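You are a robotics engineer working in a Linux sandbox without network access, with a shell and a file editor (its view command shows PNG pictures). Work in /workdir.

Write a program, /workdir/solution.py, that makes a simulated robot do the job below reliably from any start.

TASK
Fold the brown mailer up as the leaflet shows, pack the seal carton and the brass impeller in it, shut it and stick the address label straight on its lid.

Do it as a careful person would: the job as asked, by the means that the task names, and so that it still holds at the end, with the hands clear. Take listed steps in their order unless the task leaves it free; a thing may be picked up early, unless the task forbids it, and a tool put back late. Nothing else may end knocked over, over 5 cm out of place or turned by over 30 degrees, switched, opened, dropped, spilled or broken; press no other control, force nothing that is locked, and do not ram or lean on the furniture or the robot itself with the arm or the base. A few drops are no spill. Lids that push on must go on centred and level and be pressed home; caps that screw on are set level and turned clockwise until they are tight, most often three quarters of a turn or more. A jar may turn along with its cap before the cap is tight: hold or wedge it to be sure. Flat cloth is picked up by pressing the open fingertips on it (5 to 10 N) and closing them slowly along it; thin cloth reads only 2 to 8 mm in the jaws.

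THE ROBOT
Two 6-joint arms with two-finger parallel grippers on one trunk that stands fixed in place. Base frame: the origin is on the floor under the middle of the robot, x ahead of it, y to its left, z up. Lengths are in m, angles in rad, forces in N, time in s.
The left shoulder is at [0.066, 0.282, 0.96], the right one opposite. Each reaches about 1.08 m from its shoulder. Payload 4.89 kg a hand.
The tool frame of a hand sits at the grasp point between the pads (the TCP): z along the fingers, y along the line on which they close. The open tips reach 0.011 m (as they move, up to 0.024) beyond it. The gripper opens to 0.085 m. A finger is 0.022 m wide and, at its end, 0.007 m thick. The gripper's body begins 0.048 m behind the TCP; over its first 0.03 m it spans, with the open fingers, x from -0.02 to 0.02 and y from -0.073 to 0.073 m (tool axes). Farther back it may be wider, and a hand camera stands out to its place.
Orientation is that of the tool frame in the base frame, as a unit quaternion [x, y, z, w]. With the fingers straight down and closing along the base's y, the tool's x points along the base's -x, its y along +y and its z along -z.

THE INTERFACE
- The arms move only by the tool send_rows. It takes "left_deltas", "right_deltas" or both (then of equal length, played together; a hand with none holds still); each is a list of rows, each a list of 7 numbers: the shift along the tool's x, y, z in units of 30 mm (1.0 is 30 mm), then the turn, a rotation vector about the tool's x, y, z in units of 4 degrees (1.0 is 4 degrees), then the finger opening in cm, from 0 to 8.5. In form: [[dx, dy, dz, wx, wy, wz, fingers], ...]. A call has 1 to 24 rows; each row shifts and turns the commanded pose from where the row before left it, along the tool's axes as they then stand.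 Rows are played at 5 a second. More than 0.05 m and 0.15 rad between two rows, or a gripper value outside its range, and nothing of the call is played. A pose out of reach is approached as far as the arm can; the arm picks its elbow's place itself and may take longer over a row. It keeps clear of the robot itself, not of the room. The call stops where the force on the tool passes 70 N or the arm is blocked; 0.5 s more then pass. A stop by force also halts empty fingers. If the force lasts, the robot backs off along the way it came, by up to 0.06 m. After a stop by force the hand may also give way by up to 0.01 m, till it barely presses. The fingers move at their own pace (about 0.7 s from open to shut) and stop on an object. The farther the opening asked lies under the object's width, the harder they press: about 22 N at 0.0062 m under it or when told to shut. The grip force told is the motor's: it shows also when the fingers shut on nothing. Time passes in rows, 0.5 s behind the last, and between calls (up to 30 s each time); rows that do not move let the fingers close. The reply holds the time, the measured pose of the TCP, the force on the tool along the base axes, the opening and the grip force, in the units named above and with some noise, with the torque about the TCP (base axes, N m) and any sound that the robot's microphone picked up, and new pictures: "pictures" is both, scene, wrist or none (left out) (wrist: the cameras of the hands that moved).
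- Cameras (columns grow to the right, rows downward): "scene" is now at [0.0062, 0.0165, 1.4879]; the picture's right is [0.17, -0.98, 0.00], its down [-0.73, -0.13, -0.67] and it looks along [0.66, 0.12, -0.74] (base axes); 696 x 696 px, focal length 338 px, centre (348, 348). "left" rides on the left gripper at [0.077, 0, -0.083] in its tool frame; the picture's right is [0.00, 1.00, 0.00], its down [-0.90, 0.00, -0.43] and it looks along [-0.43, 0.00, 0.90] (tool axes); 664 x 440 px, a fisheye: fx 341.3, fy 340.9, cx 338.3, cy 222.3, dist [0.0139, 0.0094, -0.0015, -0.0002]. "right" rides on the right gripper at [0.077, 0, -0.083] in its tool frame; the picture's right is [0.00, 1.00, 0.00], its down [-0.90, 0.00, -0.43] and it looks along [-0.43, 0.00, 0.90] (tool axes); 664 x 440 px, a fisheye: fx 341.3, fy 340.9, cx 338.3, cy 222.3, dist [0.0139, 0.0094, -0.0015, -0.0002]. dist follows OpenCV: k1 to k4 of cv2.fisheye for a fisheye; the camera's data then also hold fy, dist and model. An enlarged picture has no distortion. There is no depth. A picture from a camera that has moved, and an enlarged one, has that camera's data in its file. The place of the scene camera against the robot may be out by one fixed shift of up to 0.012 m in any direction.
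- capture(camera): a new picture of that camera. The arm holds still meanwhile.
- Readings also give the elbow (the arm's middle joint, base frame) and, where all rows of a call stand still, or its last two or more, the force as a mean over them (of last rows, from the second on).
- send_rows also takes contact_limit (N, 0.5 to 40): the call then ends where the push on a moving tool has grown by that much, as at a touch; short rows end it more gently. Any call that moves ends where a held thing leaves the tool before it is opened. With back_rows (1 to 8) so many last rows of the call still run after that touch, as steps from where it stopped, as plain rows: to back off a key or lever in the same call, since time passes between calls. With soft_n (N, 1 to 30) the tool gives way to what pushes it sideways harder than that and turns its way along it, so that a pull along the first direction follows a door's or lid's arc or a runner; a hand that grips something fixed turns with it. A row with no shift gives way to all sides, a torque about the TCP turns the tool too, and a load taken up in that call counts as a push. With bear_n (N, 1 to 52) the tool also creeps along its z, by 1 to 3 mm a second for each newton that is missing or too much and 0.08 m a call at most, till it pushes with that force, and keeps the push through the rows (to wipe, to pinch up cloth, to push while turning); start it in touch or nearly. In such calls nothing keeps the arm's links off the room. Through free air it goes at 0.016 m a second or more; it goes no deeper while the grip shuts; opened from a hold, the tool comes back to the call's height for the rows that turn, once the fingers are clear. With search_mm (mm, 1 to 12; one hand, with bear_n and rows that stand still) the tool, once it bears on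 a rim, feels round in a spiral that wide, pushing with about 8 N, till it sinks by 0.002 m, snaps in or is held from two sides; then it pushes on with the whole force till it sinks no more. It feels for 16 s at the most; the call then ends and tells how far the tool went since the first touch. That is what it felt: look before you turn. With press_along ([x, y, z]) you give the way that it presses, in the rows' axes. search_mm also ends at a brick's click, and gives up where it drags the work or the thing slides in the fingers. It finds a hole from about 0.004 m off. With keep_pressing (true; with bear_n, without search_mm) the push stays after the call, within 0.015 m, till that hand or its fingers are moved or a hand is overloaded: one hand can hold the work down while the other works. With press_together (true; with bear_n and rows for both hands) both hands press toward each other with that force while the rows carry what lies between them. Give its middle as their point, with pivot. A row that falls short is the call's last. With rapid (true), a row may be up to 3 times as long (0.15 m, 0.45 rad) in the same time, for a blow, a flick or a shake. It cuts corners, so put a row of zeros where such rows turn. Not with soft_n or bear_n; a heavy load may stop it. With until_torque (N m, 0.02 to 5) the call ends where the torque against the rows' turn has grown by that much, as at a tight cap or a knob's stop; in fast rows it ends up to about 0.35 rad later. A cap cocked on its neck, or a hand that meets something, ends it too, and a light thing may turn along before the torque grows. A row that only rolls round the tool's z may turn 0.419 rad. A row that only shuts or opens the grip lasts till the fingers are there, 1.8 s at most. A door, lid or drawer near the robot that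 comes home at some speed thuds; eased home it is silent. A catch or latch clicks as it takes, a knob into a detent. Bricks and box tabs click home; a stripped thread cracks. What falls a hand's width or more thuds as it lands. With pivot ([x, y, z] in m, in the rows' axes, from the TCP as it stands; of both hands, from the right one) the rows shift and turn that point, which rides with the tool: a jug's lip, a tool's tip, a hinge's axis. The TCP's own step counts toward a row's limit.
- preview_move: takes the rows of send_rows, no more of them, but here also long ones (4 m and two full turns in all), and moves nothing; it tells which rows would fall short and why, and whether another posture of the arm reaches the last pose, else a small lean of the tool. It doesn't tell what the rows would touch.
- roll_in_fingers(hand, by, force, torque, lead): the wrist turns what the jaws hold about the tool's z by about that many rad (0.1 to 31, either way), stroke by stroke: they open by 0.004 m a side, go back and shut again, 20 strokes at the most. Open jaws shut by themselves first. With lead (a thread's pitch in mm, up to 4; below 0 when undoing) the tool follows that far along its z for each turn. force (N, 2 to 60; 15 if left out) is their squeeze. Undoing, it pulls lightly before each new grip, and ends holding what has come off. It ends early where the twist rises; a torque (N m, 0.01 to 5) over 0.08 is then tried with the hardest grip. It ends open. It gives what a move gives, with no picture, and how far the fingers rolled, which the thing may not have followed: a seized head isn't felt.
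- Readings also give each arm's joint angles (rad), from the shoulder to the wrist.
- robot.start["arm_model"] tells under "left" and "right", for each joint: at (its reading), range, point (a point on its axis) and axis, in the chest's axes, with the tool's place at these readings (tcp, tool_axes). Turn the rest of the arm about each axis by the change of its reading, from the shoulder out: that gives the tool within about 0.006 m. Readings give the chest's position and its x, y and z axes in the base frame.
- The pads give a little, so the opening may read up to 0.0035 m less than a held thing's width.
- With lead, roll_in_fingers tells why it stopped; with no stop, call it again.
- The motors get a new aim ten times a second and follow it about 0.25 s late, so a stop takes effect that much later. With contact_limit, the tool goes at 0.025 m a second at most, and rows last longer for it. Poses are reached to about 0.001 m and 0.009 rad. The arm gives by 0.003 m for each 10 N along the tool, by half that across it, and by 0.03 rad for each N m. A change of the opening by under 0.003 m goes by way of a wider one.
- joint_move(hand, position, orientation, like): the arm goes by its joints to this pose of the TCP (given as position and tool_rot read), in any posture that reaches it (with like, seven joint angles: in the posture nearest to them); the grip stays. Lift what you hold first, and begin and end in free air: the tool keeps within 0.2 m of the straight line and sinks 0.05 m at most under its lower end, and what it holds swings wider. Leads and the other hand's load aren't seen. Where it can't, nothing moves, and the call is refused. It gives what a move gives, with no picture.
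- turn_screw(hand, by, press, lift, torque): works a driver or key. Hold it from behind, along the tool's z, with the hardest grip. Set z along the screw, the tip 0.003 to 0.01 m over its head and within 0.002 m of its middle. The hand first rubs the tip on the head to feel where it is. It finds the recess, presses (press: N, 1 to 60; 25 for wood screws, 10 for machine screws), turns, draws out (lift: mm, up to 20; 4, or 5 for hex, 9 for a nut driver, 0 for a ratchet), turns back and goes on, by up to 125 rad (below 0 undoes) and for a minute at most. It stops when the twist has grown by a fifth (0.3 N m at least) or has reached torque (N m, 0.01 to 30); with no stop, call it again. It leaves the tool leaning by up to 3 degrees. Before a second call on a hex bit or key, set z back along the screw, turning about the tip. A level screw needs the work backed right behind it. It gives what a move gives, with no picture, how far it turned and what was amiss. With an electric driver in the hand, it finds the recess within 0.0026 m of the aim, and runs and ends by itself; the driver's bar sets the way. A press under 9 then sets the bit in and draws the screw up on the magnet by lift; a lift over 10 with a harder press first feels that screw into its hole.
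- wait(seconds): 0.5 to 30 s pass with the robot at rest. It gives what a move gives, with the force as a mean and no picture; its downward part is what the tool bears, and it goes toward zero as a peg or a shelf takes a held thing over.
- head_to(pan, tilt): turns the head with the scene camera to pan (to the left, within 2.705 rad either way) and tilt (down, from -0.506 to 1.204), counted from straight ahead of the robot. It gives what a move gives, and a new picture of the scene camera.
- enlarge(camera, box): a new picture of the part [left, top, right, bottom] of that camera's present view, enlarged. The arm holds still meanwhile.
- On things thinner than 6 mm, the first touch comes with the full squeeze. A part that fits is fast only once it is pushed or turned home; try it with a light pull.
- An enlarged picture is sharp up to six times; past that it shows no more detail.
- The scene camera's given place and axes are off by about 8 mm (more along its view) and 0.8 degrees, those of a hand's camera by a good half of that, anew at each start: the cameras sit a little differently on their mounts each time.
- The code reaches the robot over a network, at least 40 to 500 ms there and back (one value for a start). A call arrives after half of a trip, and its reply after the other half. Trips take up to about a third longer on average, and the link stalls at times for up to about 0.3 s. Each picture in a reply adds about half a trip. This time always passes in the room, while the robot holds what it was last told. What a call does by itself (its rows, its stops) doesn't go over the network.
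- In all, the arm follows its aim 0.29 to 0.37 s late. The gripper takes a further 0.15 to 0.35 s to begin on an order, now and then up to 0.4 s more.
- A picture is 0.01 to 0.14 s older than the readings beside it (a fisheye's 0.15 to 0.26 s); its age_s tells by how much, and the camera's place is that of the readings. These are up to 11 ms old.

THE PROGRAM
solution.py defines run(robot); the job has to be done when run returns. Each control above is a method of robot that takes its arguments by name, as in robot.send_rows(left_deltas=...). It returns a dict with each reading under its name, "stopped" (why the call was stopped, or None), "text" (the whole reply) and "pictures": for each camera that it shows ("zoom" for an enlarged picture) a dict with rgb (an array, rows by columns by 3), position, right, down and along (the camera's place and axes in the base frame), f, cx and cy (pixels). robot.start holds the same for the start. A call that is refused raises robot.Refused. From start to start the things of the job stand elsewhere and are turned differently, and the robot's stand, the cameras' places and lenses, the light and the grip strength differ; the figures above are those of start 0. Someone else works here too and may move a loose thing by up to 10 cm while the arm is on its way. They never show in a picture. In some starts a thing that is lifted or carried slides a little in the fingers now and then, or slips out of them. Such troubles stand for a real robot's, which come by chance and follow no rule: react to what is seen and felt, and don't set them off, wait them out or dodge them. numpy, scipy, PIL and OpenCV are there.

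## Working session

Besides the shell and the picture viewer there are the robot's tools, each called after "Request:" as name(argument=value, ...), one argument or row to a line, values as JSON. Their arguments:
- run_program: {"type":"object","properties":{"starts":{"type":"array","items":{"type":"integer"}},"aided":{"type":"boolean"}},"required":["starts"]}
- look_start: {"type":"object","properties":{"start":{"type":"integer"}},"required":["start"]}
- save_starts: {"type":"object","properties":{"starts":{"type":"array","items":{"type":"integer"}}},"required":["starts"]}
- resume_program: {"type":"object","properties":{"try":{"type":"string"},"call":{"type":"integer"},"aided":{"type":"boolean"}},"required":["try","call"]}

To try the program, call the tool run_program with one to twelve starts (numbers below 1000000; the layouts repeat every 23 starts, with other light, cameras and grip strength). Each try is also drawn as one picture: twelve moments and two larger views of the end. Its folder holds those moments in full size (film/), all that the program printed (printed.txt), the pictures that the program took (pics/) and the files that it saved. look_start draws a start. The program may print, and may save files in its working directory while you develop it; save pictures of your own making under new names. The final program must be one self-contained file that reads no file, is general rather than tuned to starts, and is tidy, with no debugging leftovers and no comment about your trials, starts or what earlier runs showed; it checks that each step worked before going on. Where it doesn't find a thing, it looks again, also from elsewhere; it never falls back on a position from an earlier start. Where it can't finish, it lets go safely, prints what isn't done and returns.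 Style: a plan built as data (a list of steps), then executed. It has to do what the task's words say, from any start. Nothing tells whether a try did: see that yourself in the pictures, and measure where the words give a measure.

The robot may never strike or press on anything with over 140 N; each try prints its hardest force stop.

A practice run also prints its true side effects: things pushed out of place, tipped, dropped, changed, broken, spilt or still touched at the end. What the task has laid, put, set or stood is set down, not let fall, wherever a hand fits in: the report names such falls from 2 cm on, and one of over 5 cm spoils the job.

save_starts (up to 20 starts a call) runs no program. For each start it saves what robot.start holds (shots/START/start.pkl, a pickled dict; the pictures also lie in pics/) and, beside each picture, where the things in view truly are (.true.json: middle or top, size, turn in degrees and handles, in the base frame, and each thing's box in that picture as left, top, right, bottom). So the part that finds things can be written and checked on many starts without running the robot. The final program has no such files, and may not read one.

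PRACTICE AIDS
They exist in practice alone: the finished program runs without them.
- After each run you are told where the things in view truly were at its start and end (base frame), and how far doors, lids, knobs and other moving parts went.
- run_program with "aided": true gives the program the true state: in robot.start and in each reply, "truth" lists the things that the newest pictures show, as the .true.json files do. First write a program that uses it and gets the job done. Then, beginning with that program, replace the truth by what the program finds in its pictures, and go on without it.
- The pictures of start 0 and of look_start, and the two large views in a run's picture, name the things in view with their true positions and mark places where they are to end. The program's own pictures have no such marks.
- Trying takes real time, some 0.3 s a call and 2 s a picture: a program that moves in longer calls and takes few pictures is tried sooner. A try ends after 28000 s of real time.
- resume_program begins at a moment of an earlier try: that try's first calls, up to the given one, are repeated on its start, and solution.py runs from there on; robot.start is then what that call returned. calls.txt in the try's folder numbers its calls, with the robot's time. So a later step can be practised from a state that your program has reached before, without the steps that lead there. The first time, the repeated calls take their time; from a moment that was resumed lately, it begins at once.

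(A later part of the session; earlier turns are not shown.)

```bash
cd /workdir; ls; ls dev; wc -l dev/*.py; cat dev/core.py
```

```text
dev
pics
runs
shots
solution.py
start0
core.py
dbg.py
e1.py
e2.py
e3.py
e4.py
e5.py
e6.py
e7.py
e8.py
f1.py
f2.py
f3.py
f4.py
kin.py
lay.py
lib0.py
lib1.py
lib2.py
loc.py
mont.py
rep.py
t.py
vis.py
   192 dev/core.py
    41 dev/dbg.py
    48 dev/e1.py
    80 dev/e2.py
    92 dev/e3.py
    34 dev/e4.py
   117 dev/e5.py
   128 dev/e6.py
   125 dev/e7.py
    29 dev/e8.py
   126 dev/f1.py
    94 dev/f2.py
    43 dev/f3.py
    19 dev/f4.py
    40 dev/kin.py
    25 dev/lay.py
    13 dev/lib0.py
    90 dev/lib1.py
    90 dev/lib2.py
    14 dev/loc.py
     8 dev/mont.py
   230 dev/rep.py
     1 dev/t.py
    14 dev/vis.py
  1693 total
import re, time
import cv2
import numpy as np
from scipy.spatial.transform import Rotation

HANDS = ('left', 'right')
TABLE = 740.0
UP = np.array([0., 0., 1.])


class Failed(Exception):
    """A step did not have the effect it should have."""


def sind(a): return np.sin(np.radians(a))
def cosd(a): return np.cos(np.radians(a))
def vec(*a): return np.array(a, float)
def turn(v): return Rotation.from_rotvec(np.radians(v)).as_matrix()
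def turn_z(a): return turn([0, 0, a])
def other(hand): return HANDS[hand == 'left']


def pose(x, y, z, az=-90, lx=0, ly=0, gap=0):
    """Fingertip place, bearing of the hand camera, lean of the hand towards x and y, opening."""
    return vec(x, y, z, az, lx, ly, gap)


def but(p, **changes):
    """Pose p with some entries set (x=...) or shifted (dx=...)."""
    p = p.copy()
    names = ('x', 'y', 'z', 'az', 'lx', 'ly', 'gap')
    for name, value in changes.items():
        if name in names:
            p[names.index(name)] = value
        else:
            p[names.index(name[1:])] += value
    return p


def mirrored(p):
    return p * vec(-1, 1, 1, -1, -1, 1, 1) - vec(0, 0, 0, 180, 0, 0, 0)


def tool_axes(p):
    return turn([-p[5], p[4], 0]) @ turn_z(p[3]) @ np.diag([1., -1., -1.])


def tip_reach(gap):
    """How far the fingertips stand beyond the tool's centre point."""
    return np.sqrt(57.5 ** 2 - (np.clip(gap, 0, 85) / 2 - 5.5) ** 2) - 33.6


def tcp(p):
    axes = tool_axes(p)
    return p[:3] - axes[:, 2] * tip_reach(p[6]), axes


def pose_of(tip, axes, gap, bearing):
    """The pose with these tool axes, its camera's bearing counted near the given one."""
    top = -axes[:, 2]
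    lean = top[:2] / max(np.hypot(*top[:2]), 1e-9) * np.degrees(np.arccos(np.clip(top[2], -1, 1)))
    camera = turn([-lean[1], lean[0], 0]).T @ axes[:, 0]
    return np.r_[tip, (np.degrees(np.arctan2(camera[1], camera[0])) - bearing + 180) % 360 - 180 + bearing, lean, gap]


def swung(p, centre, rotation):
    """Pose p turned about a point."""
    return pose_of(centre + turn(rotation) @ (p[:3] - centre), turn(rotation) @ tool_axes(p), p[6], p[3])


def opened(p, gap):
    """Pose p with another opening and the hand where it was."""
    return np.r_[p[:3] + tool_axes(p)[:, 2] * (tip_reach(gap) - tip_reach(p[6])), p[3:6], gap]


def drawn_back(p, distance):
    return np.r_[p[:3] - tool_axes(p)[:, 2] * distance, p[3:]]


class Frame:
    """A frame on the table top: at yaw 0 its x points to the robot's right and its y away from it."""

    def __init__(self, x, y, yaw=0.0):
        self.origin, self.yaw, self.axes = vec(x, y, TABLE), yaw, turn_z(yaw - 90)

    def point(self, p): return np.asarray(p, float) @ self.axes.T + self.origin
    def local(self, p): return (np.asarray(p, float) - self.origin) @ self.axes

    def to_base(self, p):
        return np.r_[self.point(p[:3]), p[3] + self.yaw - 90, self.axes[:2, :2] @ p[4:6], p[6]]

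    def from_base(self, p):
        return np.r_[self.local(p[:3]), p[3] - self.yaw + 90, p[4:6] @ self.axes[:2, :2], p[6]]


class Arms:
    """Moves the hands along poses given in self.frame."""

    def __init__(self, robot):
        self.robot, self.reading, self.frame = robot, robot.start, Frame(700, 0)
        self.target = {h: self.measured(h, self.gap(h) * (self.gap(h) > 2)) for h in HANDS}
        self.clicks, self.patience = 0, 6

    def gap(self, hand): return float(np.clip(1000 * self.reading[hand + '_finger_gap'], 0, 85))

    def measured(self, hand, gap):
        axes = Rotation.from_quat(self.reading[hand + '_tool_rot']).as_matrix()
        return pose_of(1000 * vec(*self.reading[hand + '_position']) + axes[:, 2] * tip_reach(gap), axes, gap, -180)

    def at(self, hand): return self.frame.from_base(self.measured(hand, self.target[hand][6]))
    def aim(self, hand): return self.frame.from_base(self.target[hand])

    def force(self, hand):
        return vec(*self.reading.get(hand + '_mean force', self.reading[hand + '_contact_force'])) @ self.frame.axes

    def resync(self, hand, turned=False):
        n = 6 if turned else 3
        self.target[hand][:n] = self.measured(hand, self.target[hand][6])[:n]

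    def send(self, **call):
        self.reading = self.robot.send_rows(**call)
        self.clicks += sum(line.count('click') for line in self.reading['text'].splitlines() if 'heard' in line)
        return self.reading

    def move(self, paths, step=45, swing=8.2, still=0, push=None, **options):
        """Play the hands' paths together, waypoint by waypoint. True if a force stopped them."""
        for h in paths:
            if np.linalg.norm(self.force(h)) < 3.5 and np.linalg.norm((self.at(h) - self.aim(h))[:3]) > 1.5:
                self.resync(h)
        count = max(map(len, paths.values()))
        ahead = [{h: self.frame.to_base(path[min(i, len(path) - 1)]) for h, path in paths.items()} for i in range(count)]
        ahead = self.divided(ahead, step, swing) + ahead[-1:] * still
        stopped = None
        while ahead and not stopped:
            part, ahead = ahead[:24], ahead[24:]
            rows = {h + '_deltas': [self.row(a, b[h]) for a, b in zip([self.target[h]] + [p[h] for p in part], part)] for h in paths}
            if push is not None:
                way = tool_axes(self.target[next(iter(paths))]).T @ self.frame.axes @ push
                options['press_along'] = [float(x) for x in way / np.linalg.norm(way)]
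            stopped = self.send(**rows, **options)['stopped']
            for h in paths:
                self.target[h] = part[-1][h].copy()
                if stopped or ('bear_n' in options and not ahead):
                    self.resync(h, turned=bool(stopped))
            if stopped and 'left the tool' in stopped:
                row = re.search(r'row (\d+)', stopped + self.reading['text'])
                rest = part[int(row.group(1)) - 1 if row else -1:] + ahead
                ahead, stopped = (self.divided(rest[:1], step, swing) + rest[1:]) * (self.patience > 0), None
                self.patience -= 1
        self.patience = 6
        return bool(stopped)

    def divided(self, waypoints, step, swing):
        """The way through the waypoints in pieces that each fit into one row."""
        way = [{h: self.target[h] for h in waypoints[0]}]
        for end in waypoints:
            start, n = way[-1], 1
            while not all(self.fits(np.linspace(start[h], end[h], n + 1), step, swing) for h in end):
                n += 1
            way += [{h: opened(start[h] + (end[h] - start[h]) * i / n, end[h][6]) for h in end} for i in range(1, n + 1)]
        return way[1:]

    def fits(self, poses, step, swing):
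        rows = np.array([self.row(a, b) for a, b in zip(poses, poses[1:])])
        return (np.linalg.norm(rows[:, :3], axis=1).max() * 30 <= step + 1e-3
                and np.linalg.norm(rows[:, 3:6], axis=1).max() * 4 <= swing + 1e-3)

    @staticmethod
    def row(a, b):
        (p, axes), (q, next_axes) = tcp(a), tcp(b)
        spin = Rotation.from_matrix(axes.T @ next_axes).as_rotvec(degrees=True)
        return [round(float(x), 6) for x in (*(axes.T @ (q - p) / 30), *(spin / 4), b[6] / 10)]

    def go(self, hand, *path, **options): return self.move({hand: path}, **options)

    def settle(self, hand, goal, tolerance=0.8):
        """Take out what is left of the error at the end of a move."""
        for _ in range(3):
            if np.abs(self.at(hand)[:3] - goal[:3]).max() < tolerance:
                return
            self.resync(hand)
            self.go(hand, goal, still=1)

    def press(self, hand, newtons, way=-UP, rows=5):
        """Bear on what lies ahead and keep bearing. True once the force has built up."""
        for _ in range(5):
            self.go(hand, self.aim(hand), still=rows - 1, bear_n=newtons, keep_pressing=True, push=way)
            if -self.reading_force(hand) @ way > 0.7 * newtons:
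                return True
        return False

    def reading_force(self, hand): return vec(*self.reading[hand + '_contact_force']) @ self.frame.axes
```

```bash
cd /workdir; cat dev/dbg.py; cat dev/f1.py
```

```text
np.set_printoptions(precision=1, suppress=True, linewidth=200)
class Dev(Arms):
    def __init__(s, robot):
        super().__init__(robot); s.n = 0; s.A = {}; s.local = hasattr(type(robot), 'shot'); s.cam = None; s.calls = 0; s.seen = set(); s.t0 = time.time()
    def send(s, **k):
        r = super().send(**k); s.calls += 1
        t = [l for l in r['text'].split('time_s')[0].strip().split('\n') if l and 'changed by as much' not in l]
        t += [l for l in r['text'].split('time_s')[-1].split('\n')[1:] if l and not l.startswith(('left_', 'right_', 'chest', 'head pan', 'left joints', 'right joints'))]
        t = [l for l in t if not (l.startswith(('stops so far', 'hardest')) and l in s.seen)]; s.seen |= set(t)
        if t: print('  !!', ' | '.join(t)[:260])
        if 'would meet' in r['text'] or 'blocked' in r['text'] or 'passed' in (r['stopped'] or ''):
            s.bad = getattr(s, 'bad', 0) + 1
            if s.bad > getattr(s, 'allow', 0): raise Failed('blocked')
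        return r
    def log(s, t='', hs=HANDS):
        print(t, 't=%.0f' % s.reading['time_s'], *[h[0].upper() + str(s.at(h)[:3]) + ' F' + str(s.force(h)) + (' g%.1f' % s.gap(h) if s.target[h][6] or s.gap(h) > 1 else '') for h in ([hs] if isinstance(hs, str) else hs)], (s.reading['stopped'] or '')[:30])
    def snap(s, name, p=(0, 30, 40), w=75, real=True, **k):
        if not s.local and not real: return
        s.n += 1; c = s.frame.point(p) / 1000
        if s.local:
            s.robot.shot('%d %s' % (s.n, name), c, **k); r = s.robot.reply(None)
        else:
            if s.cam is None: s.cam = s.robot.start['pictures'].get('scene') or s.robot.capture(camera='scene')['pictures']['scene']
            m = s.cam; d = c - m['position']
            u = m['cx'] + m['f'] * (d @ m['right']) / (d @ m['along']); v = m['cy'] + m['f'] * (d @ m['down']) / (d @ m['along'])
            r = s.robot.enlarge(camera='scene', box=[int(u - w), int(v - w), int(u + w), int(v + w)]); s.calls += 1
            im = r['pictures']['zoom']['rgb'][:, :, ::-1].copy(); cv2.putText(im, '%d %s' % (s.n, name), (5, 25), 0, 0.8, (0, 255, 255), 2); cv2.imwrite('s%02d.png' % s.n, im)
        s.state('#%d %s' % (s.n, name), r)
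    def state(s, name, r=None, hs=()):
        out = []
        for t in (r or s.reading).get('truth') or []:
            if 'now' in t:
                n = t['name'][13:]; s.A[n] = t['now']
                if abs(t['now'] - (90 if getattr(s, 'formed', 0) and n.split()[-1] in ('ear', 'wall', 'top') else 0)) > (3 if getattr(s, 'formed', 0) else 1.5): out.append((''.join(w[0] for w in n.split()).upper() if n != 'lid' else 'Lid') + '=%.0f' % t['now'])
            elif t['name'] == 'brown mailer':
                s.true = Frame(1000 * t['centre'][0], 1000 * t['centre'][1], t['yaw'] + 90)
                out.append('@%s %.0f/%s' % (s.frame.local(1000 * np.array(t['centre'])).round(), s.true.yaw - s.frame.yaw, t['tilt']))
        print('  c%d t%.0f' % (s.calls, s.reading['time_s']), name, ' '.join(sorted(out)), *[h[0].upper() + str(s.at(h)[:3]) + ' F' + str(s.force(h)) + (' g%.1f' % s.gap(h) if s.target[h][6] or s.gap(h) > 1 else '') for h in ([hs] if isinstance(hs, str) else hs)], *(['| ' + ' '.join(k + (':%.0f' % v if v > 0.2 else '') for k, v in sorted(s.robot.touch.items()) if not k.endswith('>floor'))] if s.local and getattr(s, 'verbose', 0) else []))
        if s.local: s.robot.touch = {}
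    def wait(s, t): s.reading = s.robot.wait(seconds=t); s.calls += 1

def side_of(hand): return (lambda p: p) if hand == 'right' else mirrored

def under(hinge, L, a, lean=45, ov=14):
    """(outward, up) place of a leaning fingertip that holds a panel at angle a"""
    d = vec(cosd(a), sind(a)); axis = vec(sind(lean), cosd(lean)); face = vec(-cosd(lean), sind(lean))
    c = d * L - axis * ov if a < 90 - lean else d * (L - ov)
    return vec(hinge, 1.5) + c + 1.5 * vec(sind(a), -cosd(a)) - 11 * face

def at_tuck(a):
    n = np.interp(a, [0, 30, 60, 90], [28, 24, 17, 9]); z = np.interp(a, [0, 30, 60, 90], [0, 0, 6, 12]); r = 190
    return pose(54, 56.5 + r * cosd(a) + n * sind(a), 1.5 + r * sind(a) - n * cosd(a) - z, az=-165, lx=np.interp(a, [30, 90], [58, 48]), ly=15)

def back_wall(b):
    b.move({'left': [pose(0, -100, 70, ly=-50), pose(0, -100, 16, ly=-50)], 'right': [pose(130, 200, 90, az=-180, lx=40), pose(110, 262, 30, az=-165, lx=58, ly=15)]})
    b.go('left', pose(0, -100, -11, ly=-50), step=8); b.snap('tilt', (50, 50, 20), az=-90, el=10, width=0.5)
    b.go('right', pose(54, 246, 30, az=-165, lx=58, ly=15), step=20); b.state('in')
    b.go('left', pose(0, -100, 16, ly=-50), pose(0, -90, 40, ly=-55), pose(-15, 2, 45, ly=-66), pose(-15, 2, 24, ly=-66), step=20); b.state('over')
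    b.go('left', pose(-15, 2, 12, ly=-66), step=4)
    b.press('left', 30); b.snap('under', (50, 50, 20), az=-120, el=20, width=0.5, real=False); b.state('held')
    def v(a, x=35, r=48):
        return pose(x, 56.5 + r * cosd(a) + 11 * sind(a), 1.5 + r * sind(a) - 11 * cosd(a), az=-160, lx=np.interp(a, [90, 135], [35, 25]), ly=np.interp(a, [90, 135], [32, 0]))
    for k in (range(25, 52, 13), range(64, 91, 13)):
        b.go('right', *[at_tuck(a) for a in k], step=30); b.snap('90', (0, 50, 100), real=False, az=-110); b.state('up', hs='right')
    b.go('right', v(93, 50, 170), v(95, 45, 100), v(95), step=30); b.snap('95', (0, 50, 100), real=False, az=-110); b.state('95', hs='right')
    b.go('right', *[v(a) for a in (110, 128)], step=15); b.state('128', hs='right')
    b.go('right', *[v(a) for a in (140, 150, 157)], step=8, still=2); b.state('over', hs='right'); b.wait(15); b.snap('135', (0, 0, 60), az=-90, el=10); b.log('over')
    b.go('right', v(140), v(120), v(100), v(80), v(65), step=12); b.go('right', but(v(60), x=175, dy=10, dz=20)); b.snap('rel')

def front_wall(b):
    def w(a, **k):
        u, z = under(56.5, 62.9, a, **k); return pose(22, -u, z, ly=-45)
    b.move({'left': [pose(-60, -30, 80, lx=-28, ly=-20), pose(-20, 20, 30, lx=-28, ly=-12), pose(-20, 20, 8, lx=-28, ly=-12)], 'right': [pose(200, 0, 140, az=-135, lx=20), pose(120, -150, 80, ly=-45), pose(30, -150, 10, ly=-45)]})
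    b.press('left', 35); b.state('held')
    b.go('right', but(w(-8), dy=-25), w(-8), *[w(a) for a in (5, 18, 30, 44, 60, 75, 90)], *[w(a, ov=13) for a in (105, 120, 132)], step=15, still=8); b.state('over', hs='right')
    b.go('right', *[w(a) for a in (110, 85, 60)], pose(50, -105, 90, ly=-40)); b.state('rel')

PARK = pose(190, -70, 130, az=-110, lx=20, ly=-15)
GRIP = pose(45, -56.5, 22, az=0, lx=18)
def grip(b, hand):
    m = side_of(hand); o = other(hand); n = side_of(o); g = but(GRIP, dy=-10, gap=60)
    b.go(hand, m(but(drawn_back(g, 85), dx=25)), m(drawn_back(g, 60)), m(g)); b.go(hand, m(but(GRIP, gap=14)), still=2); b.go(hand, m(GRIP), still=4); b.state('grip', hs=HANDS)
    p = b.aim(o)
    if p[1] > -30: b.go(o, but(p, dz=20)); b.go(o, n(pose(60, -5, 110, lx=28, ly=-12)), n(PARK))
    else: b.go(o, but(p, gap=24), still=2); b.go(o, drawn_back(but(p, gap=24), 75), n(but(PARK, az=-60)), n(PARK))
    b.snap('held'); b.log('held')

def ears(b, hand):
    m = side_of(hand); s = 1 if hand == 'right' else -1
    def w(e, x, y, z, bearing, lean=55): return m(pose(x, e * y, z, az=-180 + e * bearing, lx=lean * cosd(bearing), ly=e * lean * sind(bearing)))
    for e in (-1, 1):
        v = dict(p=(s * 90, e * 40, 30), az=180 + s * 20, el=70, width=0.3, real=False)
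        b.go(hand, w(e, 165, 100, 45, 30), w(e, 130, 80, 17, 30), w(e, 126, 52, 17, 20), w(e, 112, 32, 18, 5), w(e, 92, 24, 20, -10), w(e, 72, 27, 22, -20), w(e, 61, 37, 22, -25), step=25, still=4); b.state('ear')
        b.go(hand, w(e, 72, 24, 24, -20), w(e, 125, 16, 28, 0), w(e, 175, 0, 45, 0)); b.state('rel')

def beside(edge, hinge, r, a, ov=24):
    n = vec(0, -sind(a), cosd(a)); E = vec(edge, hinge + r * cosd(a), 1.5 + r * sind(a))
    return E - ov * vec(.707, 0, .707) - n * np.interp(a, [0, 30, 60, 90, 135], [17, 18, 16, 13, 0])

def fork(a, fold, gap, r=30):
    g = vec(93.2, 1.5) + sum(L * vec(cosd(t), sind(t)) for L, t in ((63.1, a), (6.9, a + fold / 2), (r, a + fold)))
    return pose(g[0], 0, g[1], lx=90 - a - fold, gap=gap)

def raise_side(b, hand):
    m = side_of(hand); s = 1 if hand == 'right' else -1
    v = dict(p=(s * 100, 0, 50), az=180, el=25, width=0.3)
    def w(a, ov):
        along, u, z = beside(52, 93.2, 104, a, ov); return m(pose(u, -along, z, ly=-45))
    b.go(hand, m(pose(200, -90, 40, ly=-45)), but(w(-3, 20), dy=-30, dz=-15), but(w(-3, 20), dz=-15)); b.snap('ready', real=False, **v)
    b.go(hand, *[w(a, 22) for a in (0, 12, 25, 40, 55, 70, 87)], step=20); b.snap('85', **v)

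def crease_side(b, hand):
    m = side_of(hand); s = 1 if hand == 'right' else -1
    v = dict(p=(s * 120, 0, 50), az=180 + s * 10, el=20, width=0.35)
    f = lambda *a, **k: m(fork(*a, **k))
    b.go(hand, but(f(50, 0, 60, 90), dy=-70), f(50, 0, 60, 90), f(50, 0, 60)); b.snap('ready', real=False, **v)
    b.go(hand, f(50, 0, 4), still=2); b.state('grip', hs=hand)
    b.go(hand, *[f(50 - 35 * min(1, 1.5 * t), 122 * t, 4) for t in np.linspace(0.1, 1, 10)], still=10); b.snap('folded', **v); b.log('folded')
    b.go(hand, *[f(15 + 37 * t, 122 - 57 * t, 4) for t in np.linspace(0.2, 1, 5)]); b.state('back', hs=hand)
    b.go(hand, f(52, 65, 30), still=2); b.go(hand, f(52, 65, 30, 85)); b.snap('free', real=False, **v); b.state('free')

def upright(b, hand):
    m = side_of(hand)
    b.go(hand, m(pose(170, 60, 150, az=-180, lx=45)), m(pose(150, 170, 150, az=-180, lx=50)), m(but(at_tuck(58), dy=10)), *[m(at_tuck(a)) for a in (70, 82, 94)], still=1); b.state('back', hs=hand)
    b.go(hand, m(at_tuck(80)), m(but(at_tuck(80), x=190)), m(PARK)); b.state('rel')

def roll(b, hand):
    m = side_of(hand); s = 1 if hand == 'right' else -1
    v = dict(p=(s * 90, 0, 50), az=180, el=25, width=0.3)
    def die(x, z, lean, gap, y=0, ly=0):
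        "the pad face of the inner finger ends at x, z"
        return m(pose(x + gap / 2 * cosd(lean), y, z - gap / 2 * sind(lean), lx=lean, ly=ly, gap=gap))
    b.go(hand, die(104, 104, 10, 0, -25, -30), die(104, 104, 12, 70, -25, -30), step=15, still=2); b.snap('a', real=False, **v)
    b.go(hand, die(84, 102, 20, 70, -8, -10), die(65, 94, 20, 70), die(50, 82, 20, 70), step=20); b.state('b')
    b.go(hand, die(45, 62, 15, 62), die(50, 42, 8, 48), die(62, 34, 0, 36, 10, -15), step=10); b.state('d', hs=hand)
    b.go(hand, m(pose(86, 22, 26, ly=-35, gap=24)), m(pose(89.8, 24, 21, ly=-35, gap=6.5)), step=8, still=3); b.state('pinch', hs=hand)
    b.press(hand, 50); b.state('pressed', hs=hand)
    b.go(hand, but(b.aim(hand), gap=10), still=6, bear_n=50, keep_pressing=True, push=-UP); b.state('gap 10', hs=hand)
    b.go(hand, but(b.aim(hand), gap=30, dz=20), still=1); b.go(hand, m(pose(89.8, 0, 100, ly=-20, gap=30))); b.snap('done', **v)

def pull(b, goal):
    p = lambda c, z: pose(148.7 + c, 68.8 + c, z)
    both = lambda *P: {'left': [mirrored(q) for q in P], 'right': list(P)}
    b.move(both(p(6, 120), p(6, 12))); b.move(both(p(6, 2)), still=1)
    b.move(both(p(6, 2)), still=3, bear_n=4, keep_pressing=True)
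    z = {h: b.aim(h)[2] for h in HANDS}; start = b.frame
    def at(h, t):
        f = Frame(*(start.origin + t * (goal.origin - start.origin))[:2], start.yaw + t * (goal.yaw - start.yaw))
        return start.from_base(f.to_base(side_of(h)(but(p(0.6, z[h]), y=68.8))))
    b.move({h: [at(h, t) for t in (0, .25, .5, .75, 1)] for h in HANDS}, step=14, bear_n=4, keep_pressing=True, still=1); b.frame = goal
    b.move(both(p(4, 3), p(4, 40))); b.snap('pulled', w=110)


def run(robot):
    b = Dev(robot); b.frame = Frame(724.1, 101.2, -13.1); b.verbose = b.local and __import__('os').environ.get('V')
    todo = globals().get('ARG') or TODO
    if todo[0] != 'P':
        b.frame = Frame(622, 90); b.snap('start', real=True); b.frame = b.true
        for h in HANDS:
            if b.gap(h) < 5: b.target[h][6] = 0
    for c in todo:
        h = 'right' if c.isupper() else 'left'
        b.formed = c.upper() in 'KIHWTDLA'; STAGE[c.upper()](b, h)
        if c in 'PBF': b.frame = b.true
        elif c in 'Gg': b.frame = Frame(*b.frame.point([b.frame.local(b.true.origin)[0], 0, 0])[:2], b.frame.yaw)
STAGE = {'P': lambda b, h: pull(b, Frame(622, 90)), 'B': lambda b, h: back_wall(b), 'F': lambda b, h: front_wall(b), 'E': ears, 'S': raise_side, 'U': upright, 'R': roll, 'G': grip}
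```

```bash
cd /workdir; cat dev/f2.py; cat dev/f3.py; cat dev/t.py; cat dev/vis.py; cat dev/lay.py
```

```text
def push_back(b, hand):
    m = side_of(hand); b.go(other(hand), side_of(other(hand))(PARK))
    b.go(hand, m(but(GRIP, dy=60)), step=14); b.frame = Frame(*b.frame.point([0, 60, 0])[:2], b.frame.yaw)
    b.go(hand, m(but(GRIP, gap=24)), still=2); b.go(hand, m(drawn_back(but(GRIP, gap=24), 80)), m(but(PARK, az=-60)), m(PARK)); b.snap('back', w=100)

def item(b, name):
    t = [t for t in b.seen_items if t['name'] == name]
    return b.frame.local(1000 * np.array(t[0]['centre'])), t[0]['yaw'] + 90 - b.frame.yaw

def pack(b, hand):
    v = dict(p=(0, 0, 30), az=180, el=50, width=0.35)
    b.seen_items = b.reading['truth'] if b.local else b.robot.capture(camera='scene')['truth']
    found = {n: item(b, n) for n in ('seal carton', 'brass impeller')}
    for name, width, x, y, az in (('seal carton', 48, -12, 2, -90), ('brass impeller', 52, 23, 2, -52)):
        c, yaw = found[name]; a = (yaw % 180 - 180) if width == 48 else az
        g = pose(c[0], c[1], 6, az=a, gap=width + 24)
        b.go(hand, pose(250, -10, 110), but(g, z=110), but(g, z=40)); b.go(hand, but(g, z=10), step=15, still=1); g = but(g, z=4, gap=width - 9); b.go(hand, g, still=3); b.snap('held', p=c, real=False, el=20, width=0.2); b.state('held', hs=hand)
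        p = pose(x, y, 7, az=az, gap=width - 9)
        b.go(hand, but(g, z=36), but(p, x=max(c[0], 235), z=36), but(p, x=190, z=36), but(p, x=150, z=84), but(p, z=84), step=30, still=2); b.snap('over', real=False, el=10, width=0.3)
        b.go(hand, but(p, z=16), step=15); b.go(hand, but(p, z=3), contact_limit=4); b.state('down', hs=hand)
        p = opened(but(b.aim(hand), dz=1), width + 8); b.go(hand, p, still=2); b.snap('put', **v)
        if width == 48:
            p = but(p, x=-41, z=21, lx=22, gap=60); b.go(hand, p, step=10, still=1); b.snap('nudged', **v)
            p = but(p, x=-20, z=60, lx=10); b.go(hand, p)
        b.go(hand, but(p, z=100))
    b.go(hand, PARK); b.snap('packed', **v)

HINGE = vec(0, 62, 64)
def on_lid(p, closed=-5): return swung(p, HINGE, [closed, 0, 0])
def both(*P): return {'left': [mirrored(q) for q in P], 'right': list(P)}
def wing_grip(a, gap=0, back=0): return on_lid(swung(drawn_back(pose(108, 62, 108, az=0, lx=50, gap=gap), back), vec(81.8, 62, 0), [0, 0, -a]))
def tuck_grip(a, gap=0, back=0): return on_lid(swung(drawn_back(pose(36, 62, 196, az=TAZ, lx=45, gap=gap), back), vec(0, 62, 173.6), [a, 0, 0]))
TAZ = 0; PG = 9

def tuck(b, hand):
    v = dict(p=(0, 40, 130), az=-130, el=15, width=0.45); way = pose(230, 20, 190, az=-30, lx=40, gap=45)
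    b.move({'left': [mirrored(p) for p in (way, wing_grip(0, 45, 70), wing_grip(0, 45))], 'right': [but(way, z=230), tuck_grip(0, 45, 70), tuck_grip(0, 45)]}); b.snap('ready', real=False, **v)
    b.move({'left': [mirrored(wing_grip(0, 14))], 'right': [tuck_grip(0, 14)]}, still=1); b.move({'left': [mirrored(wing_grip(0))], 'right': [tuck_grip(0)]}, still=3); b.state('gripped', hs=HANDS)
    b.go(hand, *[tuck_grip(a) for a in np.linspace(0, 82, 6)[1:]], still=5); b.snap('folded', **v); b.log('folded')
    b.go(hand, *[tuck_grip(a) for a in (62, 43)]); b.go(hand, tuck_grip(43, 24), still=2); b.go(hand, tuck_grip(43, 24, 65))
    def die(across, up, behind): return on_lid(pose(15, 62 - across / 2 + behind / 2, 173.6 + up, az=TAZ, lx=45, gap=across + behind))
    b.go(hand, but(die(22, 66, 16), dx=45), die(22, 52, 16), die(29, 25, 9), die(32, 6, 6), die(32, -6, 2), step=15, still=2); b.snap('120', **v)
    b.go(hand, die(32, 6, 6), die(30, 30, 12), step=15); b.go(hand, but(die(30, 30, 12), x=140), wing_grip(0, 45, 60), wing_grip(0, 45)); b.snap('free', **v)
    b.go(hand, wing_grip(0, 14), still=1); b.go(hand, wing_grip(0), still=3); b.state('gripped', hs=HANDS)

def swing(b, hand):
    v = dict(p=(0, 40, 130), az=180, el=60, width=0.45)
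    for h in ('right', 'left'):
        m = side_of(h)
        b.go(h, *[m(wing_grip(a)) for a in range(15, 106, 15)], still=2); b.snap('swung', **v); b.log('swung')
        b.go(h, *[m(wing_grip(a)) for a in (88, 71, 54)])
    b.move(both(wing_grip(54, 24)), still=2); b.move(both(wing_grip(54, 24, 55))); b.snap('free', **v)

def wing(b, hand):
    v = dict(p=(0, 50, 120), az=180, el=60, width=0.4)
    def die(across, out, behind): return on_lid(pose(81.8 + out, 62 - across / 2 + behind / 2, 120, az=0, lx=65, gap=across + behind))
    b.move(both(die(24, 70, 16), die(24, 34, 16))); b.snap('ready', real=False, **v)
    b.move(both(die(27, 12, 13), die(30, -4, 10), die(30, -18, 4), die(26, -28, 3)), step=12); b.snap('130', **v)
    b.move(both(die(14, -30, 2.5)), step=15, still=1); b.move(both(die(PG - 1.5, -30, 1.5)), still=4); b.snap('pinched', real=False, **v); b.state('pinched', hs=HANDS)
    b.move(both(die(14, -30, 4), die(28, -26, 6), die(32, -10, 10), die(30, 10, 12), die(30, 60, 12)), step=15); b.snap('free', **v)

def lid_point(lid, r): return vec(np.interp(lid, [0, 25], [62, 57]), 64.4) + r * vec(-sind(lid), cosd(lid))
def behind(lid, gap, d, lift=0, lean=0, tilt=0):
    "the rear fingertip on the lid, d from its fold"
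    y, z = lid_point(lid, 109.6 - d) + 1.5 * vec(cosd(lid), sind(lid))
    return pose(20, y - gap / 2 * cosd(tilt), z - gap / 2 * sind(tilt) + lift + 11 * sind(lean), az=0, lx=lean, ly=-tilt, gap=gap)
def straddle(lid, fold, d=34, lean=0):
    half = 90 - fold / 2
    return behind(lid, 2 * (d * sind(half) + 1.5 * cosd(half)), d, lean=lean, tilt=lid - half)

def shut(b, hand):
    v = dict(p=(0, 0, 100), az=-100, el=10, width=0.45); t = pose(98, 0, 70, az=0, lx=22)
    b.move({'left': [mirrored(p) for p in (pose(170, 0, 140, az=0, lx=35), but(t, z=100), but(t, z=76))], 'right': [pose(170, 40, 190, az=0, lx=45, gap=52), pose(110, 45, 235, az=0, lx=45, gap=80)]}); b.press('left', 15); b.state('top', hs='left')
    import os; E = vec(*eval(os.environ.get('E', '0,0,0'))); b.frame = Frame(*b.frame.point(E[:3])[:2], b.frame.yaw)
    b.go(hand, behind(-12, 80, 10, lift=50, lean=40, tilt=-10), behind(-12, 80, 10, lean=40, tilt=-10)); b.snap('ready', real=False, **v)
    b.go(hand, behind(5, 80, 10, lean=35, tilt=-14), behind(25, 80, 12, lean=20, tilt=-18), behind(45, 80, 16, tilt=-20), step=18); b.snap('44', **v)
    b.go(hand, behind(45, 72, 26, tilt=-24), *[straddle(l, f, d) for l, f, d in ((45, 56, 38), (45, 70, 39), (45, 82, 39), (46, 93, 39), (48, 104, 38))], behind(52, 40, 36, tilt=19), step=15, still=1); b.snap('52', **v); b.log('52')
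    b.go(hand, behind(60, 40, 36, tilt=26), behind(66, 40, 35, tilt=26), step=8); b.snap('66', **v); b.log('66')
    b.go(hand, behind(72, 40, 33, tilt=17), behind(78, 40, 32, tilt=7), behind(85, 40, 32, tilt=-6), step=8); b.snap('85', **v)
    for a in (90, 94, 97):
        b.go(hand, behind(a, 40, 32, tilt=-16), step=4, still=2); b.state(str(a), hs=hand)
        if b.force(hand)[2] > 12: break
    b.snap('shut', **v); b.wait(3)
    b.go(hand, but(b.aim(hand), dz=15), step=3); b.state('eased', hs=hand); b.move({'right': [but(b.aim(hand), dz=70), pose(190, -60, 160, az=-30, lx=30)], 'left': [but(b.aim('left'), dz=30), mirrored(pose(190, -60, 160, az=-30, lx=30))]}); b.wait(3); b.snap('end', **v)
STAGE.update(K=push_back, I=pack, H=swing, W=wing, T=tuck, L=shut)

def peek(b, hand):
    hand = 'left'; box = b.frame; b.frame = Frame(857, 378, -76 + 90)
    for i, p in enumerate((pose(0, -110, 125, az=-90, ly=-45, gap=40), pose(-110, -50, 110, az=0, lx=-60, gap=40))):
        b.go(hand, but(p, dz=60), p)
        if not b.local: im = b.robot.capture(camera='left')['pictures']['left']['rgb']; cv2.imwrite('peek%d.png' % i, im[:, :, ::-1])
    b.go(hand, but(p, dz=60)); b.snap('feeder', p=(0, 0, 60), w=35); b.frame = box; b.snap('box')
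STAGE['A'] = peek

def wrist_view(b, name, hand='left', box=(178, 110, 498, 430)):
    b.n += 1
    if b.local: return
    im = b.robot.enlarge(camera=hand, box=list(box))['pictures']['zoom']['rgb'][:, :, ::-1].copy(); cv2.putText(im, '%d %s' % (b.n, name), (5, 25), 0, 0.8, (0, 255, 255), 2); cv2.imwrite('s%02d.png' % b.n, im)

def lab(b):
    return ' '.join('%s%s y%.0f/%d z%s' % (t['name'][:3], b.frame.local(1000 * np.array(t['centre'])).round(), t['yaw'] + 90 - b.frame.yaw, t['tilt'], 1000 * np.array(t['foot_top_z']) - 740) for t in b.reading['truth'] if t['name'] in ('address label', 'brown mailer'))

def by_tab(x, y, z, pitch, gap=0):
    "holding the label's tab, whose root lies at x, y, z"
    return opened(pose(x, y - 16 * cosd(pitch), z + 16 * sind(pitch), az=-180, ly=pitch - 90), gap)

def take_label(b, hand):
    hand = 'left'; box = b.frame; b.frame = Frame(857, 378, -76 + 90)
    g = lambda gap=0: by_tab(-33, -15.8, 75, 32, gap)
    b.go(hand, but(drawn_back(g(46), 70), dz=30), drawn_back(g(46), 40)); b.go(hand, g(46), step=15, still=1)
    b.go(hand, g(10), still=1); b.go(hand, g(), still=4); b.log('shut', hand)
    def peeled(a1, a2=0, a3=0):
        return but(swung(g(), vec(-15.8, 0, 75), [0, a1, 0]), dx=31.7 * (2 - cosd(a2) - cosd(a3)), dz=31.7 * (sind(a2) + sind(a3)))
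    b.go(hand, *[peeled(*a) for a in ((8,), (16,), (24,), (24, 5), (24, 10), (24, 17), (24, 24), (24, 24, 8), (24, 24, 16), (24, 24, 24))], still=1, contact_limit=8); b.log('peeled', hand)
    b.go(hand, but(peeled(24, 24, 24), dz=20), but(g(), dz=90), step=20); b.log('free', hand)
    b.frame = box

def lay_label(b, hand):
    hand = 'left'; b.snap('before', p=(19, 0, 80), w=75); b.frame = b.true; v = dict(p=(19, 0, 80), w=45); Z = 65.5
    def g(a, pitch=35, gap=0): return by_tab(19.5 - 33, 47.5 - 63.3 * cosd(a), Z + 63.3 * sind(a), pitch, gap)
    def rep(n): b.log(n); print('   ', lab(b))
    view = pose(190, -5, 75, az=0, lx=62, gap=85); side = lambda n: wrist_view(b, n, 'right', (188, 20, 488, 320))
    b.go(hand, but(g(50), dx=-110, dz=45), but(g(50), dz=25), still=2); b.go('right', but(view, dz=50), view); side('over'); b.robot.capture(camera='scene'); b.wait(0.5); rep('over')
    for a in (45, 30, 15, 0):
        b.go(hand, g(a + 7), g(a), step=8, still=1); rep('at %d' % a)
        if a in (45, 0): side('at %d' % a)
    t = pose(48, 0, Z, az=0, lx=35)
    b.go('right', but(t, x=120, dz=40), but(t, dz=30), but(t, dz=13)); b.press('right', 8); rep('pressed'); b.snap('pressed', **v)
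    for gap in (4, 8, 14):
        b.go(hand, g(0, 35, gap), still=3); rep('open %d' % gap)
    wrist_view(b, 'open')
    for d in (4, 10, 20, 45):
        b.go(hand, drawn_back(g(0, 35, 14), d), step=5, still=1); rep('back %d' % d)
        if d in (10, 45): wrist_view(b, 'back')
    b.go('right', but(t, dz=30), view); side('free'); b.snap('end', **v); b.wait(0.5); rep('end')
STAGE.update(A=take_label, D=lay_label)
TODO='LAD'
import numpy as np, cv2
def project(c,P):
    d=np.asarray(P,float)-np.array(c['position'])
    x,y,z=d@np.array(c['right']),d@np.array(c['down']),d@np.array(c['along'])
    if c.get('dist') is not None:
        r=np.hypot(x,y)+1e-12; t=np.arctan2(r,z); k=c['dist']; t2=t*t
        td=t*(1+t2*(k[0]+t2*(k[1]+t2*(k[2]+t2*k[3]))))
        return np.stack([c['cx']+c['f']*td*x/r,c['cy']+c['fy']*td*y/r],-1)
    return np.stack([c['cx']+c['f']*x/z,c['cy']+c['f']*y/z],-1)
def rect(c,o,ex,ey,xr,yr,res):
    xs=np.arange(xr[0],xr[1],res); ys=np.arange(yr[1],yr[0],-res)
    P=np.array(o)+xs[None,:,None]*np.array(ex)+ys[:,None,None]*np.array(ey)
    uv=project(c,P).astype(np.float32)-0.5
    return cv2.remap(c['rgb'],uv[...,0],uv[...,1],cv2.INTER_CUBIC)
import json,glob,sys,numpy as np,cv2,pickle
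sys.path.insert(0,'/workdir/dev')
from rep import PAN
from vis import *
def things(s):
    out={}
    for f in glob.glob(f'/workdir/shots/{s}/pics/000_*.true.json'):
        for t in json.load(open(f))['things']: out[t['name']]=t
    return out
def R2(a): a=np.radians(a); return np.array([[np.cos(a),-np.sin(a)],[np.sin(a),np.cos(a)]])
if __name__=='__main__':
    ims=[]
    for s in range(20):
        d=pickle.load(open(f'/workdir/shots/{s}/start.pkl','rb')); c=d['pictures']['scene']
        im=rect(c,(0,0,0.74),(0,-1,0),(1,0,0),(-0.6,0.48),(0.45,1.25),0.003)[:,:,::-1].copy()
        px=lambda P:np.c_[(0.6-P[:,1])/0.003,(1.25-P[:,0])/0.003].round().astype(np.int32)
        T=things(s); m=T['brown mailer']
        for n in PAN: cv2.polylines(im,[px(np.array(PAN[n][1])/1e3@R2(m['yaw']).T+m['centre'][:2])],True,(0,255,255),1)
        for n in ('seal carton','brass impeller','label feeder','address label'):
            if n not in T: continue
            t=T[n]; P=np.array([(-1,-1),(1,-1),(1,1),(-1,1)])*np.array(t['size'][:2])/2
            cv2.polylines(im,[px(P@R2(t['yaw']).T+t['centre'][:2])],True,(255,0,255),1)
        cv2.putText(im,str(s),(3,18),0,0.7,(0,0,255),2); ims.append(im)
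        print(s,*[(n[:8],T[n]['centre'][:2],T[n]['yaw']) for n in ('brown mailer','seal carton','brass impeller','label feeder') if n in T])
    cv2.imwrite('/tmp/a.png',np.vstack([np.hstack(ims[i:i+4]) for i in range(0,20,4)]))
```

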